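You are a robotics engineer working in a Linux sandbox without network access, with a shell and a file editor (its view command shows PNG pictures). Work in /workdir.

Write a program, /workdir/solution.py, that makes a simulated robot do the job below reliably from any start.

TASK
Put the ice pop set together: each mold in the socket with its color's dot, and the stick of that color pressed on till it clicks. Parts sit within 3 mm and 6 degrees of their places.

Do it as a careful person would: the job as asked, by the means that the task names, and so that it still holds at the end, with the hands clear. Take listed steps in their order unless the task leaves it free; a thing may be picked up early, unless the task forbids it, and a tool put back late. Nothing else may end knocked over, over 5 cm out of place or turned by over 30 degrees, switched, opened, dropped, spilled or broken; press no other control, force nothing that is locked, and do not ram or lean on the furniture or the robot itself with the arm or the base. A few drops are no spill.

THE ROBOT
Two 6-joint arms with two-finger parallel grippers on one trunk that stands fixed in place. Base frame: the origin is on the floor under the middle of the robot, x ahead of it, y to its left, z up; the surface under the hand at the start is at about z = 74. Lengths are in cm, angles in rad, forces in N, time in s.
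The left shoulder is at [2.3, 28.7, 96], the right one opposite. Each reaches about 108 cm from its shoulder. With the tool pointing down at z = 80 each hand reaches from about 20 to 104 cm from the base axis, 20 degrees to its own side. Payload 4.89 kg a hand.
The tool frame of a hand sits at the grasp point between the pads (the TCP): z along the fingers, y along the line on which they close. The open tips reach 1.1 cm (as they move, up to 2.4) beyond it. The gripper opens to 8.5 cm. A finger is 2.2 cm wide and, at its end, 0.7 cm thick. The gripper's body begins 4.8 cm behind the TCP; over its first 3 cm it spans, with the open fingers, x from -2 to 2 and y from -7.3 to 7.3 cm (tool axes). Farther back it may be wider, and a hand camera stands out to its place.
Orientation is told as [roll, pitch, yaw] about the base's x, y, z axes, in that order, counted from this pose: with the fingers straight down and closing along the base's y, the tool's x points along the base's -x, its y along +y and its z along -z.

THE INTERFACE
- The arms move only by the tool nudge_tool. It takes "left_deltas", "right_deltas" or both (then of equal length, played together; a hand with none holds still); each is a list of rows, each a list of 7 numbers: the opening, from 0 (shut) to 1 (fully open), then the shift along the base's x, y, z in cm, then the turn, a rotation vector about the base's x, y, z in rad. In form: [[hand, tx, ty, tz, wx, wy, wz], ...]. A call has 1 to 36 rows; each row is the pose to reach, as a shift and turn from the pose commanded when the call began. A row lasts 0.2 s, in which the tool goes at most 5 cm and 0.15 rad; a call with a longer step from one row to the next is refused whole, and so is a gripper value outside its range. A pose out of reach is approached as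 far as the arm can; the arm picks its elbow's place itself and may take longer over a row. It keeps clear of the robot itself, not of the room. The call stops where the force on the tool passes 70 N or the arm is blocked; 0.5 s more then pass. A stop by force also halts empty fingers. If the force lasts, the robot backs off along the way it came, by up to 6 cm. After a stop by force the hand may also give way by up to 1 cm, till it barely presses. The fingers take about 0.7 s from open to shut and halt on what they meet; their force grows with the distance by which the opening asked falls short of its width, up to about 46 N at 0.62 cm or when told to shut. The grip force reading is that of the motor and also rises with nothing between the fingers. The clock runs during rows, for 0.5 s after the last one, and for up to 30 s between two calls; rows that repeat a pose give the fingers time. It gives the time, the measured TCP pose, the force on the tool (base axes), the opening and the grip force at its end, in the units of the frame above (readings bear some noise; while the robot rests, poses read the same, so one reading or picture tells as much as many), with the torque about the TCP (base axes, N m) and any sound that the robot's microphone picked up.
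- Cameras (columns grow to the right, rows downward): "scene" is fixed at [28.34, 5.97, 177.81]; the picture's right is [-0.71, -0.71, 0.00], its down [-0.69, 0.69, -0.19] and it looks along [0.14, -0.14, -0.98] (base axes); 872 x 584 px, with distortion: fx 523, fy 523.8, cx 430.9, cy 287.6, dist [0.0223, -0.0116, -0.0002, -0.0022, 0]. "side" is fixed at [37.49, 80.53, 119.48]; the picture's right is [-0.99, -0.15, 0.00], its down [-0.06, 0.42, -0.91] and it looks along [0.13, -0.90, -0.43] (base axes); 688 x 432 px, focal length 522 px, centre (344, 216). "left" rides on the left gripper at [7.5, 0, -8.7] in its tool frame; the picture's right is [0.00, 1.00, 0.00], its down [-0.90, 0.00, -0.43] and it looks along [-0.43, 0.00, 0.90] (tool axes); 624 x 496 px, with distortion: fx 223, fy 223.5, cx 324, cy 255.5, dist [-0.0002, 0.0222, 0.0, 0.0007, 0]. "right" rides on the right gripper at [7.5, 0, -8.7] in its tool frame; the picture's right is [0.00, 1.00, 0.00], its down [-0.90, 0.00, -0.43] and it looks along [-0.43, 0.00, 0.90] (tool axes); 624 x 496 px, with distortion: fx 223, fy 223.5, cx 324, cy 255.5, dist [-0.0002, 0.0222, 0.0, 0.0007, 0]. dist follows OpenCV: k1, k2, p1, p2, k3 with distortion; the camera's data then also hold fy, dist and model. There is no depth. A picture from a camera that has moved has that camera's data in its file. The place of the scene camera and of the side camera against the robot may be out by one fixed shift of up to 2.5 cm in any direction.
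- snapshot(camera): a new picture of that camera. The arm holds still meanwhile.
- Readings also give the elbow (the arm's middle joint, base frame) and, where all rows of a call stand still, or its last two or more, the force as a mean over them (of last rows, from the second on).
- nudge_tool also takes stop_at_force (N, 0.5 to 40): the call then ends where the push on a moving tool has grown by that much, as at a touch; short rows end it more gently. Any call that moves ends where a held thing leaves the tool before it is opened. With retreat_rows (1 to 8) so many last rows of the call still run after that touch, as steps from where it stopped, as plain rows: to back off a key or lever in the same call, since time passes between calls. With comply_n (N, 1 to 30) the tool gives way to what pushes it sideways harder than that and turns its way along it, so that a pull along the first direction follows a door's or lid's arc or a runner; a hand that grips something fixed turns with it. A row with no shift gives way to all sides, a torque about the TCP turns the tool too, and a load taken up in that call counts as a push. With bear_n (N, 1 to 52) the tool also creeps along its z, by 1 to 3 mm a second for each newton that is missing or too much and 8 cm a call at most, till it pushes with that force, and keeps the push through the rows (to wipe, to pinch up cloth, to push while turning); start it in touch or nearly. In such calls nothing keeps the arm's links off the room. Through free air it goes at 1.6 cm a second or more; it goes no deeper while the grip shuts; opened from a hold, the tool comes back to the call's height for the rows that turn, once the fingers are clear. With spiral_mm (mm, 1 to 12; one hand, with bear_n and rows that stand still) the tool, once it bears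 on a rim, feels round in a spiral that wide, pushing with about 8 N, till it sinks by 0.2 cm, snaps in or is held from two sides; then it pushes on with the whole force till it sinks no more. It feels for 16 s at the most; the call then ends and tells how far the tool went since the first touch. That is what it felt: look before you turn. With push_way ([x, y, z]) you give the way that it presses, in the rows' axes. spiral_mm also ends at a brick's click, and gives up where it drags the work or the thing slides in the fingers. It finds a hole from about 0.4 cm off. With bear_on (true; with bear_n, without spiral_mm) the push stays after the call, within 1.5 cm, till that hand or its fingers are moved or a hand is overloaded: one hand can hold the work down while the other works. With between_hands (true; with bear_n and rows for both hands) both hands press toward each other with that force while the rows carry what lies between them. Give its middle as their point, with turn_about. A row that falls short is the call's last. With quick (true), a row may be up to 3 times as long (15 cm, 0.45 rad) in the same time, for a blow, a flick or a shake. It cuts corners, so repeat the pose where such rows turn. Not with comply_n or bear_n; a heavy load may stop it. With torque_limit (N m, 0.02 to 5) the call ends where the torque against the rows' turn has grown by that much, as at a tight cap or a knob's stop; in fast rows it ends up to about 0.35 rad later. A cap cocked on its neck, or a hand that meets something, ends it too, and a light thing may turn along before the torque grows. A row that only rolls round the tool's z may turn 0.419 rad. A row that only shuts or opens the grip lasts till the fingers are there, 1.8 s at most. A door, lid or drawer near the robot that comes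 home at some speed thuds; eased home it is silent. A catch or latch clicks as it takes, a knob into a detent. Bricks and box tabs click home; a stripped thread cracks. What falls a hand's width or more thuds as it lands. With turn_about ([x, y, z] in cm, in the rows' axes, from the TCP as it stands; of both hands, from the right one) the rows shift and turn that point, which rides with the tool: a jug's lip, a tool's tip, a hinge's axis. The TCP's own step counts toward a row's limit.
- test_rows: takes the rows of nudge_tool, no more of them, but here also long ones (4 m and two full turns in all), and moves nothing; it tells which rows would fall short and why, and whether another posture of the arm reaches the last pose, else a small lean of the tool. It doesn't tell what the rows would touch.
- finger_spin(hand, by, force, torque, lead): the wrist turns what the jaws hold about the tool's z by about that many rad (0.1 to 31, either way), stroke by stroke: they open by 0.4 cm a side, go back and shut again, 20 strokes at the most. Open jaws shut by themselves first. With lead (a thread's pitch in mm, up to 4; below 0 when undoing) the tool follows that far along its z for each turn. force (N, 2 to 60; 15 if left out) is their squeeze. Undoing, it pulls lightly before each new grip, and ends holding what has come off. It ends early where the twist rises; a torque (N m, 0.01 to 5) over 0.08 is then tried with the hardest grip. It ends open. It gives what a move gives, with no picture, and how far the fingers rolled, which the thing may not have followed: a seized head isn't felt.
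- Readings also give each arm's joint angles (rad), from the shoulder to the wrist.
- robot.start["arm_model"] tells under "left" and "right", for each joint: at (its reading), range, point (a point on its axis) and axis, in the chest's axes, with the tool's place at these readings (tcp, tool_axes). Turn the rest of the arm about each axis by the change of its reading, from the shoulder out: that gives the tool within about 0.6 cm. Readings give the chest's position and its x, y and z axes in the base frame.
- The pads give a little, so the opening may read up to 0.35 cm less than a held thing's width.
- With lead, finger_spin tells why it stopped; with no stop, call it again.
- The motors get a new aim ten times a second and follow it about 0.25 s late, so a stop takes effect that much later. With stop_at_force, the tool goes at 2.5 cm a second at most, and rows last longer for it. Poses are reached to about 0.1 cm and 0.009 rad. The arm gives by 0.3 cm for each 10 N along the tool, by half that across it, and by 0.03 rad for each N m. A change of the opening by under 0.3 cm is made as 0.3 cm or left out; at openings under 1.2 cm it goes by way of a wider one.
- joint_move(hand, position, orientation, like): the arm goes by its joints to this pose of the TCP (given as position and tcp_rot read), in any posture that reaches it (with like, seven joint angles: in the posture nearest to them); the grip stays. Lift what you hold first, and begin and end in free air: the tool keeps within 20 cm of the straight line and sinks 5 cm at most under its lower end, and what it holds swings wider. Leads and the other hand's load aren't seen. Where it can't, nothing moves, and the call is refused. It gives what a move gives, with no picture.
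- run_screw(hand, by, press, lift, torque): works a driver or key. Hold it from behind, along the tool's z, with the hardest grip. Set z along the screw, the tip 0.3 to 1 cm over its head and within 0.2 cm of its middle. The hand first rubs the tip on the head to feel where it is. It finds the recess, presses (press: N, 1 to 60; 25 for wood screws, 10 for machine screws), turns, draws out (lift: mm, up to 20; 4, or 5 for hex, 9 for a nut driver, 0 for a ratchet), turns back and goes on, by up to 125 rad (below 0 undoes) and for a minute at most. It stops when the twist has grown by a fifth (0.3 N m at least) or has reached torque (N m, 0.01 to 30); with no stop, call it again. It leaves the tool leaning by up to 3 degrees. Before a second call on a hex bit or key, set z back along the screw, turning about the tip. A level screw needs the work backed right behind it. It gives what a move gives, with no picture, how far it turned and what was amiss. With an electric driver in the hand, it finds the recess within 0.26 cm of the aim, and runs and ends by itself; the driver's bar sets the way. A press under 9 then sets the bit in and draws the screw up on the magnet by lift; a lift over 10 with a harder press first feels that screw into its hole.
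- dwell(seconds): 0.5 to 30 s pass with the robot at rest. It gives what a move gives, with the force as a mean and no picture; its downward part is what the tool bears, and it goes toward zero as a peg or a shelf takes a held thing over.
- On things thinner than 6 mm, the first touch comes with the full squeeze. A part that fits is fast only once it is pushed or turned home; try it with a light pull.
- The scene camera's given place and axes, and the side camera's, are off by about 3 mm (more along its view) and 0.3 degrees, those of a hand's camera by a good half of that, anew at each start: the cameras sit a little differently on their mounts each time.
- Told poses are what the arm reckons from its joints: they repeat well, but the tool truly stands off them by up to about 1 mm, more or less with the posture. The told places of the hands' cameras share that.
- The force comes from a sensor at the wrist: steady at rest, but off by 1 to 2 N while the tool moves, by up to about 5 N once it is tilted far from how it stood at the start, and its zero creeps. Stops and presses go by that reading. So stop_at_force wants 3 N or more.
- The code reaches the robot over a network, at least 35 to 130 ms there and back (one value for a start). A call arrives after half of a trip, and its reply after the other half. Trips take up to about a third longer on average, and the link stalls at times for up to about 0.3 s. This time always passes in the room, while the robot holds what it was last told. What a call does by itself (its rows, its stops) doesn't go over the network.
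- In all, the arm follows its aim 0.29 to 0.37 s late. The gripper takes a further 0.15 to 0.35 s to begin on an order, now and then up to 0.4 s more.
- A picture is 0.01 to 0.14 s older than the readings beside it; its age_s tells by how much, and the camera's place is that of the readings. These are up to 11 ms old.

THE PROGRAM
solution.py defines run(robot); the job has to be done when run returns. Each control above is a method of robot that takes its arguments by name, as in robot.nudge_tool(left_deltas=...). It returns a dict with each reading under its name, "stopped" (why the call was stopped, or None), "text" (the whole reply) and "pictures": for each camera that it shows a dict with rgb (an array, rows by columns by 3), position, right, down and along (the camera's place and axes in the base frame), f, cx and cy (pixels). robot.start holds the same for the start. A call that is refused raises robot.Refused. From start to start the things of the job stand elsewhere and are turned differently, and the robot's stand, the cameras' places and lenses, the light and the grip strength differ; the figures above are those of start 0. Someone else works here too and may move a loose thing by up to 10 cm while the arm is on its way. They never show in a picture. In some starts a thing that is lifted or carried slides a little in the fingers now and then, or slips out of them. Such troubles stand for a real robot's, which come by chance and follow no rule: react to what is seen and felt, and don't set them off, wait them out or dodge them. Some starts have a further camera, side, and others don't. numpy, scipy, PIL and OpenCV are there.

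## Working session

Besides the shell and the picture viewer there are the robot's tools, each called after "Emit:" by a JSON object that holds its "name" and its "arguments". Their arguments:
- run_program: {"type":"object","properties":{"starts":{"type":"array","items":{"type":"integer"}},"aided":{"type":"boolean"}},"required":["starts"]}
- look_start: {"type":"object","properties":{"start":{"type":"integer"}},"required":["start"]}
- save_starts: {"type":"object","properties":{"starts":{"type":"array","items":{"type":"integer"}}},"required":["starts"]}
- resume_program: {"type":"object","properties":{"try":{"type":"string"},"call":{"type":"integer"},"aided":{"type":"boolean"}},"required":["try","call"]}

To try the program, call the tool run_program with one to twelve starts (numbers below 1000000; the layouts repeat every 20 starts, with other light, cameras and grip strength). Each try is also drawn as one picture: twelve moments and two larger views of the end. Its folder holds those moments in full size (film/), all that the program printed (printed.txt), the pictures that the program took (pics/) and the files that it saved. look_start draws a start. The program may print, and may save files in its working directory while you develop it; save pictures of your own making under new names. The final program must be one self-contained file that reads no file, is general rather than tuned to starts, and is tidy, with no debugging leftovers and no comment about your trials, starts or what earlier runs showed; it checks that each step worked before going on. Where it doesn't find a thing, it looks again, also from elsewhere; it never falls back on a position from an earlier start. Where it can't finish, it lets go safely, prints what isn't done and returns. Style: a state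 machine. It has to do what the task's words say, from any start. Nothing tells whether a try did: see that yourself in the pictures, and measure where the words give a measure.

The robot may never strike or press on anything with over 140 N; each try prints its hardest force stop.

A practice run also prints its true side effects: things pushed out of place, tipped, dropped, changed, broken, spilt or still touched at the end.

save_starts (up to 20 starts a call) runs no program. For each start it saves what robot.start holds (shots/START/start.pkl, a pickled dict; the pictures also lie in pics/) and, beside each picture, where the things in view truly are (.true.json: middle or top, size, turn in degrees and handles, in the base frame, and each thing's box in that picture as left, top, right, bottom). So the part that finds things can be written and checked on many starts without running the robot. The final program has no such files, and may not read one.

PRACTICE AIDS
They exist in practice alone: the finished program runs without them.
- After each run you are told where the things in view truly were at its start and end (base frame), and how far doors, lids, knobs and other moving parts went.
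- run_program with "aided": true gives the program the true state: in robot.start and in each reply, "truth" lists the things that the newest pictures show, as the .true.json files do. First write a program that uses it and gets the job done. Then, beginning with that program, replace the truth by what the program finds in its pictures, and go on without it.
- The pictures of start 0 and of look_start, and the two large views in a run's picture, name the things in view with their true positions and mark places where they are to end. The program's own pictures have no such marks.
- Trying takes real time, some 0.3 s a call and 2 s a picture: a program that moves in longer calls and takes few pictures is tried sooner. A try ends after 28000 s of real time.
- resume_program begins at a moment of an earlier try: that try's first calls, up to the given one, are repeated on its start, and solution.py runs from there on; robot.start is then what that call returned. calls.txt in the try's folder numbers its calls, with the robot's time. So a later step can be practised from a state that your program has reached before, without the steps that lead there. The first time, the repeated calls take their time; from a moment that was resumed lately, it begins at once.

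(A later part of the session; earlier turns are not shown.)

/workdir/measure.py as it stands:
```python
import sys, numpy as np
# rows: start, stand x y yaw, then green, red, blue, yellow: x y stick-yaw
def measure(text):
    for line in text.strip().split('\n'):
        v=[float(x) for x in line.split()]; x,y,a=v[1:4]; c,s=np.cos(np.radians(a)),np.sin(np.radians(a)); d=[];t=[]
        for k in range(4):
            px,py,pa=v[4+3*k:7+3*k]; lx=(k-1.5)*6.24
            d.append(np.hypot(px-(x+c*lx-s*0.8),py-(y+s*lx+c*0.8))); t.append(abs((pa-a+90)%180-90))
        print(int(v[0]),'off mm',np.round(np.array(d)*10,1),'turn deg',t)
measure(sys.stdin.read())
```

View /workdir/runs/023_start318/film.png

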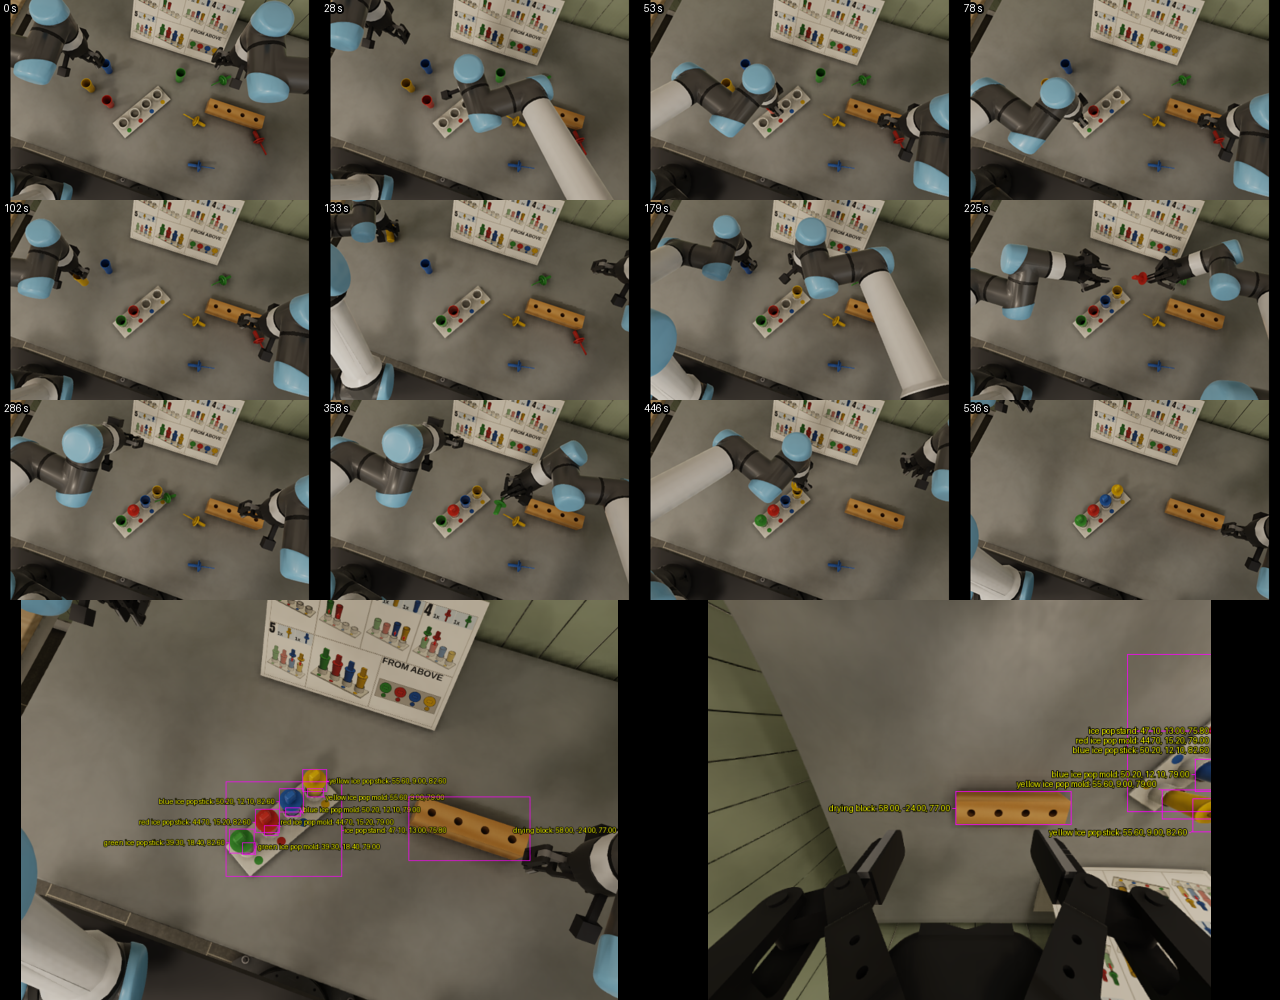

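Emit:
{"name": "run_program", "arguments": {"starts": [400,401,402,403,404,405,406,407,408,409]}}

```text
start 400: the program ran to its end; ended at 402 s after 273 calls; force stops 0; side effects: none; picture: runs/024_start400/film.png
truly, at the start (base frame, cm): ice pop stand middle [58.2, -2.7, 75.8], turned 94.0 degrees; red ice pop mold middle [46.7, 38.3, 78.2], turned -54.0 degrees; yellow ice pop mold middle [48.7, 17.3, 78.2], turned 96.0 degrees; green ice pop mold middle [61.2, 16.2, 78.2], turned -44.0 degrees; blue ice pop mold middle [50.2, 26.1, 78.2], turned -10.0 degrees; yellow ice pop stick middle [42.9, -3.9, 76.6], turned 111.0 degrees; green ice pop stick middle [50.7, -40.3, 76.6], turned 82.0 degrees; red ice pop stick middle [66.7, -37.0, 76.6], turned -16.0 degrees; blue ice pop stick middle [48.6, -26.7, 76.6], turned 106.0 degrees; drying block middle [58.0, -29.0, 77.0], turned -90.0 degrees; ice pop leaflet middle [87.7, -8.6, 87.3], turned -94.0 degrees
truly, at the end (base frame, cm): ice pop stand middle [58.2, -2.7, 75.8], turned 94.0 degrees; red ice pop mold middle [57.6, -5.8, 79.0], turned -154.0 degrees; yellow ice pop mold middle [56.7, 6.6, 79.0], turned -102.0 degrees; green ice pop mold middle [58.1, -12.1, 79.0], turned -72.0 degrees; blue ice pop mold middle [57.2, 0.5, 79.0], turned -41.0 degrees; yellow ice pop stick middle [56.7, 6.6, 82.6], turned -86.0 degrees; green ice pop stick middle [58.1, -12.1, 82.6], turned 94.0 degrees; red ice pop stick middle [57.6, -5.8, 82.6], turned 94.0 degrees; blue ice pop stick middle [57.2, 0.5, 82.6], turned -86.0 degrees; drying block middle [58.0, -29.0, 77.0], turned -90.0 degrees; ice pop leaflet middle [87.7, -8.6, 87.3], turned -94.0 degrees
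pick: the red stick slipped out of the right hand
The ice pop set is put together.

start 401: the program ran to its end; ended at 384 s after 267 calls; force stops 0; side effects: none; picture: runs/024_start401/film.png
truly, at the start (base frame, cm): ice pop stand middle [57.1, 1.4, 75.8], turned -82.0 degrees; red ice pop mold middle [45.1, 17.1, 78.2], turned 130.0 degrees; yellow ice pop mold middle [81.1, 40.2, 78.2], turned -155.0 degrees; green ice pop mold middle [67.5, 19.8, 78.2], turned 123.0 degrees; blue ice pop mold middle [88.7, 26.1, 78.2], turned 67.0 degrees; yellow ice pop stick middle [64.6, -46.7, 76.6], turned -134.0 degrees; green ice pop stick middle [80.3, -15.7, 76.6], turned -165.0 degrees; red ice pop stick middle [78.8, -25.7, 76.6], turned 80.0 degrees; blue ice pop stick middle [53.8, -23.6, 76.6], turned -126.0 degrees; drying block middle [68.0, -29.0, 77.0], turned -90.0 degrees; ice pop leaflet middle [95.6, -7.2, 87.3], turned -84.0 degrees
truly, at the end (base frame, cm): ice pop stand middle [57.2, 1.2, 75.8], turned -82.0 degrees; red ice pop mold middle [57.5, 4.5, 79.0], turned -123.0 degrees; yellow ice pop mold middle [59.3, -8.0, 79.0], turned 4.0 degrees; green ice pop mold middle [56.5, 10.7, 79.0], turned 98.0 degrees; blue ice pop mold middle [58.5, -1.8, 79.0], turned 31.0 degrees; yellow ice pop stick middle [59.3, -8.0, 82.6], turned 98.0 degrees; green ice pop stick middle [56.5, 10.7, 82.6], turned -82.0 degrees; red ice pop stick middle [57.5, 4.5, 82.6], turned -81.0 degrees; blue ice pop stick middle [58.5, -1.8, 82.6], turned 99.0 degrees; drying block middle [68.0, -29.0, 77.0], turned -90.0 degrees; ice pop leaflet middle [95.6, -7.2, 87.3], turned -84.0 degrees
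The ice pop set is put together.

start 402: the program ran to its end; ended at 496 s after 337 calls; force stops 0; side effects: none; picture: runs/024_start402/film.png
truly, at the start (base frame, cm): ice pop stand middle [65.0, -4.0, 75.8], turned -92.0 degrees; red ice pop mold middle [49.7, -6.2, 78.2], turned 30.0 degrees; yellow ice pop mold middle [76.9, -1.3, 78.2], turned -103.0 degrees; green ice pop mold middle [86.3, 16.5, 78.2], turned -143.0 degrees; blue ice pop mold middle [61.3, 24.6, 78.2], turned -150.0 degrees; yellow ice pop stick middle [78.7, -42.9, 76.6], turned -119.0 degrees; green ice pop stick middle [77.2, -23.1, 76.6], turned 37.0 degrees; red ice pop stick middle [54.4, -51.1, 76.6], turned 14.0 degrees; blue ice pop stick middle [50.0, -29.2, 76.6], turned 128.0 degrees; drying block middle [68.0, -34.0, 77.0], turned -90.0 degrees
truly, at the end (base frame, cm): ice pop stand middle [65.0, -4.0, 75.8], turned -92.0 degrees; red ice pop mold middle [65.9, -0.8, 79.0], turned -4.0 degrees; yellow ice pop mold middle [65.4, -13.5, 79.0], turned 89.0 degrees; green ice pop mold middle [66.2, 5.4, 79.0], turned -50.0 degrees; blue ice pop mold middle [65.6, -7.2, 79.0], turned 171.0 degrees; yellow ice pop stick middle [65.4, -13.5, 82.6], turned 88.0 degrees; green ice pop stick middle [66.2, 5.4, 82.6], turned -92.0 degrees; red ice pop stick middle [65.9, -0.8, 82.6], turned -92.0 degrees; blue ice pop stick middle [65.6, -7.2, 82.6], turned 88.0 degrees; drying block middle [68.0, -34.0, 77.0], turned -90.0 degrees; ice pop leaflet middle [94.5, -11.9, 87.3], turned -93.0 degrees
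pick: the green stick slipped out of the right hand
pick: the blue stick slipped out of the right hand
The ice pop set is put together.

start 403: the program ran to its end; ended at 384 s after 250 calls; force stops 0; side effects: none; picture: runs/024_start403/film.png
truly, at the start (base frame, cm): ice pop stand middle [55.6, 8.4, 75.8], turned 19.0 degrees; red ice pop mold middle [67.7, 29.5, 78.2], turned -162.0 degrees; yellow ice pop mold middle [78.4, 21.1, 78.2], turned 43.0 degrees; green ice pop mold middle [51.9, 28.0, 78.2], turned 52.0 degrees; blue ice pop mold middle [54.2, 35.6, 78.2], turned -37.0 degrees; yellow ice pop stick middle [53.7, -29.2, 76.6], turned -95.0 degrees; green ice pop stick middle [54.4, -8.1, 76.6], turned 70.0 degrees; red ice pop stick middle [76.2, 6.5, 76.6], turned 162.0 degrees; blue ice pop stick middle [77.0, -26.7, 76.6], turned 40.0 degrees; drying block middle [68.0, -19.0, 77.0], turned -90.0 degrees
truly, at the end (base frame, cm): ice pop stand middle [55.6, 8.4, 75.8], turned 19.0 degrees; red ice pop mold middle [52.4, 8.0, 79.0], turned 54.0 degrees; yellow ice pop mold middle [64.3, 12.2, 79.0], turned -160.0 degrees; green ice pop mold middle [46.5, 6.0, 79.0], turned 22.0 degrees; blue ice pop mold middle [58.4, 10.2, 79.0], turned -63.0 degrees; yellow ice pop stick middle [64.3, 12.2, 82.6], turned -161.0 degrees; green ice pop stick middle [46.5, 6.0, 82.6], turned 19.0 degrees; red ice pop stick middle [52.4, 8.0, 82.6], turned -160.0 degrees; blue ice pop stick middle [58.4, 10.2, 82.6], turned -161.0 degrees; drying block middle [68.0, -19.0, 77.0], turned -90.0 degrees; ice pop leaflet middle [94.2, 16.8, 87.3], turned -90.0 degrees
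The ice pop set is put together.

start 404: the program ran to its end; ended at 392 s after 256 calls; force stops 0; side effects: none; picture: runs/024_start404/film.png
truly, at the start (base frame, cm): ice pop stand middle [49.2, -7.3, 75.8], turned -69.0 degrees; red ice pop mold middle [63.3, -14.9, 78.2], turned -176.0 degrees; yellow ice pop mold middle [59.6, 19.5, 78.2], turned -98.0 degrees; green ice pop mold middle [55.9, 38.0, 78.2], turned 137.0 degrees; blue ice pop mold middle [51.7, 30.4, 78.2], turned -31.0 degrees; yellow ice pop stick middle [65.7, -0.6, 76.6], turned 166.0 degrees; green ice pop stick middle [47.3, -29.1, 76.6], turned -38.0 degrees; red ice pop stick middle [45.9, -52.0, 76.6], turned -171.0 degrees; blue ice pop stick middle [77.4, -37.9, 76.6], turned 172.0 degrees; drying block middle [58.0, -34.0, 77.0], turned -90.0 degrees; ice pop leaflet middle [88.0, -5.4, 87.3], turned -83.0 degrees
truly, at the end (base frame, cm): ice pop stand middle [49.3, -7.3, 75.8], turned -69.0 degrees; red ice pop mold middle [48.9, -4.0, 79.0], turned -164.0 degrees; yellow ice pop mold middle [53.5, -15.7, 79.0], turned 61.0 degrees; green ice pop mold middle [46.7, 1.8, 79.0], turned -129.0 degrees; blue ice pop mold middle [51.3, -9.9, 79.0], turned -68.0 degrees; yellow ice pop stick middle [53.5, -15.7, 82.6], turned 112.0 degrees; green ice pop stick middle [46.7, 1.8, 82.6], turned -68.0 degrees; red ice pop stick middle [48.9, -4.0, 82.6], turned -68.0 degrees; blue ice pop stick middle [51.3, -9.9, 82.6], turned 111.0 degrees; drying block middle [58.0, -34.0, 77.0], turned -90.0 degrees
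The ice pop set is put together.

start 405: the program ran to its end; ended at 375 s after 251 calls; force stops 0; side effects: none; picture: runs/024_start405/film.png
truly, at the start (base frame, cm): ice pop stand middle [61.8, 4.1, 75.8], turned 0.0 degrees; red ice pop mold middle [84.6, 22.9, 78.2], turned 127.0 degrees; yellow ice pop mold middle [70.8, 15.8, 78.2], turned -119.0 degrees; green ice pop mold middle [76.8, 33.2, 78.2], turned 177.0 degrees; blue ice pop mold middle [59.6, 24.6, 78.2], turned -78.0 degrees; yellow ice pop stick middle [80.5, 7.9, 76.6], turned -132.0 degrees; green ice pop stick middle [70.9, -14.9, 76.6], turned -163.0 degrees; red ice pop stick middle [58.0, -8.0, 76.6], turned 95.0 degrees; blue ice pop stick middle [90.4, -30.2, 76.5], turned -3.0 degrees; drying block middle [73.0, -34.0, 77.0], turned -90.0 degrees
truly, at the end (base frame, cm): ice pop stand middle [61.8, 4.1, 75.8], turned 0.0 degrees; red ice pop mold middle [58.8, 4.9, 79.0], turned 140.0 degrees; yellow ice pop mold middle [71.2, 5.0, 79.0], turned -134.0 degrees; green ice pop mold middle [52.5, 4.9, 79.0], turned 148.0 degrees; blue ice pop mold middle [64.9, 4.8, 79.0], turned -100.0 degrees; yellow ice pop stick middle [71.2, 5.0, 82.6], turned -180.0 degrees; green ice pop stick middle [52.5, 4.9, 82.6], turned 180.0 degrees; red ice pop stick middle [58.8, 4.9, 82.6], turned 180.0 degrees; blue ice pop stick middle [64.9, 4.8, 82.6], turned 180.0 degrees; drying block middle [73.0, -34.0, 77.0], turned -90.0 degrees
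The ice pop set is put together.

start 406: the program ran to its end; ended at 409 s after 251 calls; force stops 0; side effects: none; picture: runs/024_start406/film.png
truly, at the start (base frame, cm): ice pop stand middle [51.3, 9.9, 75.8], turned 95.0 degrees; red ice pop mold middle [53.7, 35.1, 78.2], turned 5.0 degrees; yellow ice pop mold middle [64.9, 30.0, 78.2], turned 174.0 degrees; green ice pop mold middle [39.8, 31.7, 78.2], turned -69.0 degrees; blue ice pop mold middle [57.7, 28.1, 78.2], turned 174.0 degrees; yellow ice pop stick middle [66.3, 15.1, 76.6], turned -99.0 degrees; green ice pop stick middle [71.0, 1.4, 76.6], turned -112.0 degrees; red ice pop stick middle [71.9, -40.0, 76.6], turned 169.0 degrees; blue ice pop stick middle [72.4, -22.2, 76.6], turned -91.0 degrees; drying block middle [58.0, -24.0, 77.0], turned -90.0 degrees; ice pop leaflet middle [87.8, -1.0, 87.3], turned -88.0 degrees
truly, at the end (base frame, cm): ice pop stand middle [51.3, 9.9, 75.8], turned 95.0 degrees; red ice pop mold middle [50.6, 6.7, 79.0], turned -78.0 degrees; yellow ice pop mold middle [49.7, 19.2, 79.0], turned -42.0 degrees; green ice pop mold middle [51.3, 0.5, 79.0], turned -96.0 degrees; blue ice pop mold middle [50.2, 13.1, 79.0], turned 168.0 degrees; yellow ice pop stick middle [49.7, 19.2, 82.6], turned -85.0 degrees; green ice pop stick middle [51.3, 0.5, 82.6], turned 95.0 degrees; red ice pop stick middle [50.6, 6.7, 82.6], turned 95.0 degrees; blue ice pop stick middle [50.2, 13.1, 82.6], turned -85.0 degrees; drying block middle [58.0, -24.0, 77.0], turned -90.0 degrees
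The ice pop set is put together.

start 407: the program ran to its end; ended at 399 s after 260 calls; force stops 0; side effects: none; picture: runs/024_start407/film.png
truly, at the start (base frame, cm): ice pop stand middle [45.7, 3.0, 75.8], turned -70.0 degrees; red ice pop mold middle [69.7, 31.6, 78.2], turned -19.0 degrees; yellow ice pop mold middle [68.7, 3.4, 78.2], turned -93.0 degrees; green ice pop mold middle [58.8, 44.9, 78.2], turned -155.0 degrees; blue ice pop mold middle [44.6, 24.6, 78.2], turned -129.0 degrees; yellow ice pop stick middle [40.0, -41.9, 76.6], turned 145.0 degrees; green ice pop stick middle [66.3, -6.6, 76.6], turned 0.0 degrees; red ice pop stick middle [41.3, -25.2, 76.6], turned -72.0 degrees; blue ice pop stick middle [71.5, -32.9, 76.6], turned 100.0 degrees; drying block middle [58.0, -24.0, 77.0], turned -90.0 degrees; ice pop leaflet middle [85.5, 2.2, 87.3], turned -95.0 degrees
truly, at the end (base frame, cm): ice pop stand middle [45.7, 2.9, 75.8], turned -70.0 degrees; red ice pop mold middle [45.3, 6.2, 79.0], turned 74.0 degrees; yellow ice pop mold middle [49.7, -5.6, 79.0], turned 94.0 degrees; green ice pop mold middle [43.3, 12.0, 79.0], turned -79.0 degrees; blue ice pop mold middle [47.5, 0.2, 79.0], turned -155.0 degrees; yellow ice pop stick middle [49.7, -5.6, 82.6], turned 110.0 degrees; green ice pop stick middle [43.3, 12.0, 82.6], turned -70.0 degrees; red ice pop stick middle [45.3, 6.2, 82.6], turned -70.0 degrees; blue ice pop stick middle [47.5, 0.2, 82.6], turned 110.0 degrees; drying block middle [58.0, -24.0, 77.0], turned -90.0 degrees; ice pop leaflet middle [85.5, 2.2, 87.3], turned -95.0 degrees
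The ice pop set is put together.

start 408: the program ran to its end; ended at 409 s after 260 calls; force stops 0; side effects: none; picture: runs/024_start408/film.png
truly, at the start (base frame, cm): ice pop stand middle [50.3, 8.0, 75.8], turned -158.0 degrees; red ice pop mold middle [80.4, 28.7, 78.2], turned -11.0 degrees; yellow ice pop mold middle [70.2, 7.9, 78.2], turned -78.0 degrees; green ice pop mold middle [77.4, 17.9, 78.2], turned 26.0 degrees; blue ice pop mold middle [54.5, 27.9, 78.2], turned -81.0 degrees; yellow ice pop stick middle [71.3, -16.3, 76.6], turned 89.0 degrees; green ice pop stick middle [46.9, -25.6, 76.6], turned 2.0 degrees; red ice pop stick middle [52.9, -14.2, 76.6], turned 3.0 degrees; blue ice pop stick middle [74.5, -30.5, 76.6], turned -42.0 degrees; drying block middle [63.0, -29.0, 77.0], turned -90.0 degrees; ice pop leaflet middle [92.1, -5.5, 87.3], turned -92.0 degrees
truly, at the end (base frame, cm): ice pop stand middle [50.2, 8.0, 75.8], turned -158.0 degrees; red ice pop mold middle [53.4, 8.5, 79.0], turned 9.0 degrees; yellow ice pop mold middle [41.8, 3.8, 79.0], turned 107.0 degrees; green ice pop mold middle [59.1, 10.8, 79.0], turned 15.0 degrees; blue ice pop mold middle [47.5, 6.2, 79.0], turned -103.0 degrees; yellow ice pop stick middle [41.8, 3.8, 82.6], turned 21.0 degrees; green ice pop stick middle [59.1, 10.8, 82.6], turned -158.0 degrees; red ice pop stick middle [53.4, 8.5, 82.6], turned -158.0 degrees; blue ice pop stick middle [47.5, 6.2, 82.6], turned 22.0 degrees; drying block middle [63.0, -29.0, 77.0], turned -90.0 degrees; ice pop leaflet middle [92.1, -5.5, 87.3], turned -92.0 degrees
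The ice pop set is put together.

start 409: the program ran to its end; ended at 379 s after 254 calls; force stops 0; side effects: none; picture: runs/024_start409/film.png
truly, at the start (base frame, cm): ice pop stand middle [51.4, 8.9, 75.8], turned -92.0 degrees; red ice pop mold middle [50.3, 33.1, 78.2], turned 133.0 degrees; yellow ice pop mold middle [66.8, 36.4, 78.2], turned -120.0 degrees; green ice pop mold middle [40.3, 7.0, 78.2], turned 47.0 degrees; blue ice pop mold middle [58.0, 34.5, 78.2], turned -100.0 degrees; yellow ice pop stick middle [66.7, 17.5, 76.6], turned -8.0 degrees; green ice pop stick middle [35.7, -21.8, 76.6], turned -144.0 degrees; red ice pop stick middle [64.7, -18.1, 76.6], turned 131.0 degrees; blue ice pop stick middle [46.8, -14.8, 76.6], turned -122.0 degrees; drying block middle [58.0, -19.0, 77.0], turned -90.0 degrees; ice pop leaflet middle [84.4, 1.3, 87.3], turned -89.0 degrees
truly, at the end (base frame, cm): ice pop stand middle [51.3, 8.9, 75.8], turned -92.0 degrees; red ice pop mold middle [52.3, 12.0, 79.0], turned -138.0 degrees; yellow ice pop mold middle [51.7, -0.5, 79.0], turned 43.0 degrees; green ice pop mold middle [52.5, 18.2, 79.0], turned 61.0 degrees; blue ice pop mold middle [52.0, 5.7, 79.0], turned -144.0 degrees; yellow ice pop stick middle [51.7, -0.5, 82.6], turned 88.0 degrees; green ice pop stick middle [52.5, 18.2, 82.6], turned -92.0 degrees; red ice pop stick middle [52.3, 12.0, 82.6], turned -92.0 degrees; blue ice pop stick middle [52.0, 5.7, 82.6], turned 88.0 degrees; drying block middle [58.0, -19.0, 77.0], turned -90.0 degrees; ice pop leaflet middle [84.4, 1.3, 87.3], turned -89.0 degrees
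The ice pop set is put together.
```

```bash
cd /workdir && python3 measure.py <<'E'
400 58.2 -2.7 94 58.1 -12.1 94 57.6 -5.8 94 57.2 0.5 -86 56.7 6.6 -86
401 57.2 1.2 -82 56.5 10.7 -82 57.5 4.5 -81 58.5 -1.8 99 59.3 -8.0 98
402 65.0 -4.0 -92 66.2 5.4 -92 65.9 -0.8 -92 65.6 -7.2 88 65.4 -13.5 88
403 55.6 8.4 19 46.5 6.0 19 52.4 8.0 -160 58.4 10.2 -161 64.3 12.2 -161
404 49.3 -7.3 -69 46.7 1.8 -68 48.9 -4.0 -68 51.3 -9.9 111 53.5 -15.7 112
405 61.8 4.1 0 52.5 4.9 180 58.8 4.9 180 64.9 4.8 180 71.2 5.0 -180
406 51.3 9.9 95 51.3 0.5 95 50.6 6.7 95 50.2 13.1 -85 49.7 19.2 -85
407 45.7 2.9 -70 43.3 12.0 -70 45.3 6.2 -70 47.5 0.2 110 49.7 -5.6 110
408 50.2 8.0 -158 59.1 10.8 -158 53.4 8.5 -158 47.5 6.2 22 41.8 3.8 21
409 51.3 8.9 -92 52.5 18.2 -92 52.3 12.0 -92 52.0 5.7 88 51.7 -0.5 88
E
cmp solution.py runs/024_start409/solution.py && cmp solution.py runs/023_start310/solution.py && echo "final file = tried file"; grep -n -E "open\(|truth|pickle|import |print\(" solution.py; echo slips: $(cat runs/02[34]_*/printed.txt | grep -c slipped) in $(grep -l slipped runs/02[34]_*/printed.txt | wc -l) tries; cat runs/02[34]_*/printed.txt | grep -v -E "slipped|put together"
```

```text
400 off mm [0.5 0.7 1.4 0.5] turn deg [0.0, 0.0, 0.0, 0.0]
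401 off mm [2.2 1.1 0.8 0.4] turn deg [0.0, 1.0, 1.0, 0.0]
402 off mm [1.  1.1 1.1 1.4] turn deg [0.0, 0.0, 0.0, 0.0]
403 off mm [1.1 1.4 1.1 1.1] turn deg [0.0, 1.0, 0.0, 0.0]
404 off mm [0.8 1.  1.4 1.1] turn deg [1.0, 1.0, 0.0, 1.0]
405 off mm [0.6 1.2 1.  1.1] turn deg [0.0, 0.0, 0.0, 0.0]
406 off mm [0.2 1.8 1.6 0.5] turn deg [0.0, 0.0, 0.0, 0.0]
407 off mm [0.6 1.3 0.5 0.5] turn deg [0.0, 0.0, 0.0, 0.0]
408 off mm [0.9 0.7 1.5 0.5] turn deg [0.0, 0.0, 0.0, 1.0]
409 off mm [0.8 0.9 0.5 0.7] turn deg [0.0, 0.0, 0.0, 0.0]
final file = tried file
10:import enum
11:import itertools
12:from dataclasses import dataclass
14:import cv2
15:import numpy as np
16:from scipy.ndimage import map_coordinates
17:from scipy.optimize import least_squares
18:from scipy.spatial import ConvexHull, cKDTree
19:from scipy.spatial.transform import Rotation
1471:                print(f"{state.name.lower()}: {trouble}")
1816:        print(f"insert: {reason}")
1912:                print(f"finish: {trouble}")
1915:        print("Not done: " + ", ".join(undone) if undone else "The ice pop set is put together.")
slips: 9 in 6 tries
```

View /workdir/runs/024_start402/film.png

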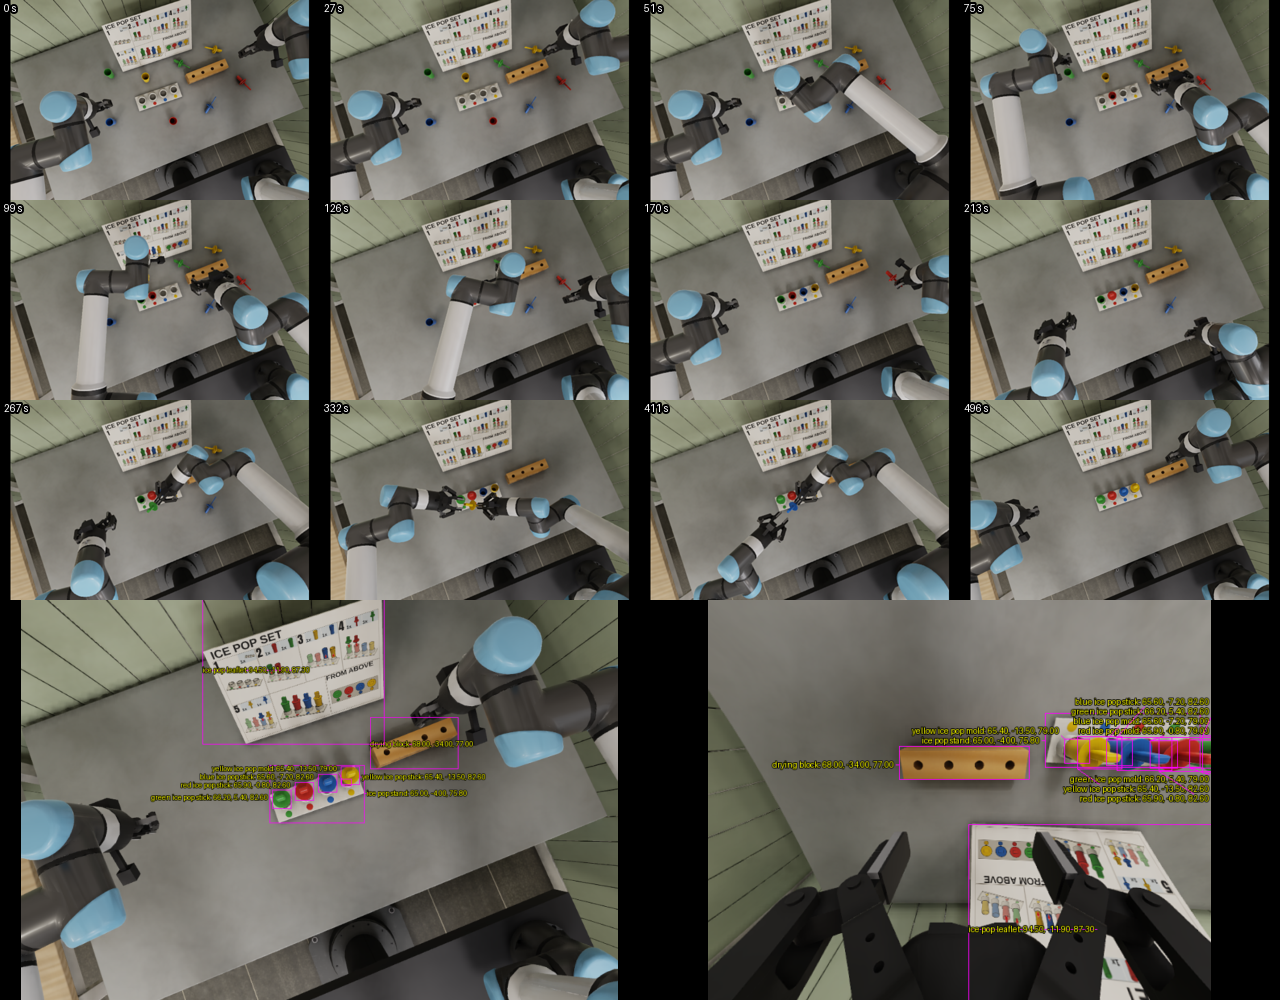

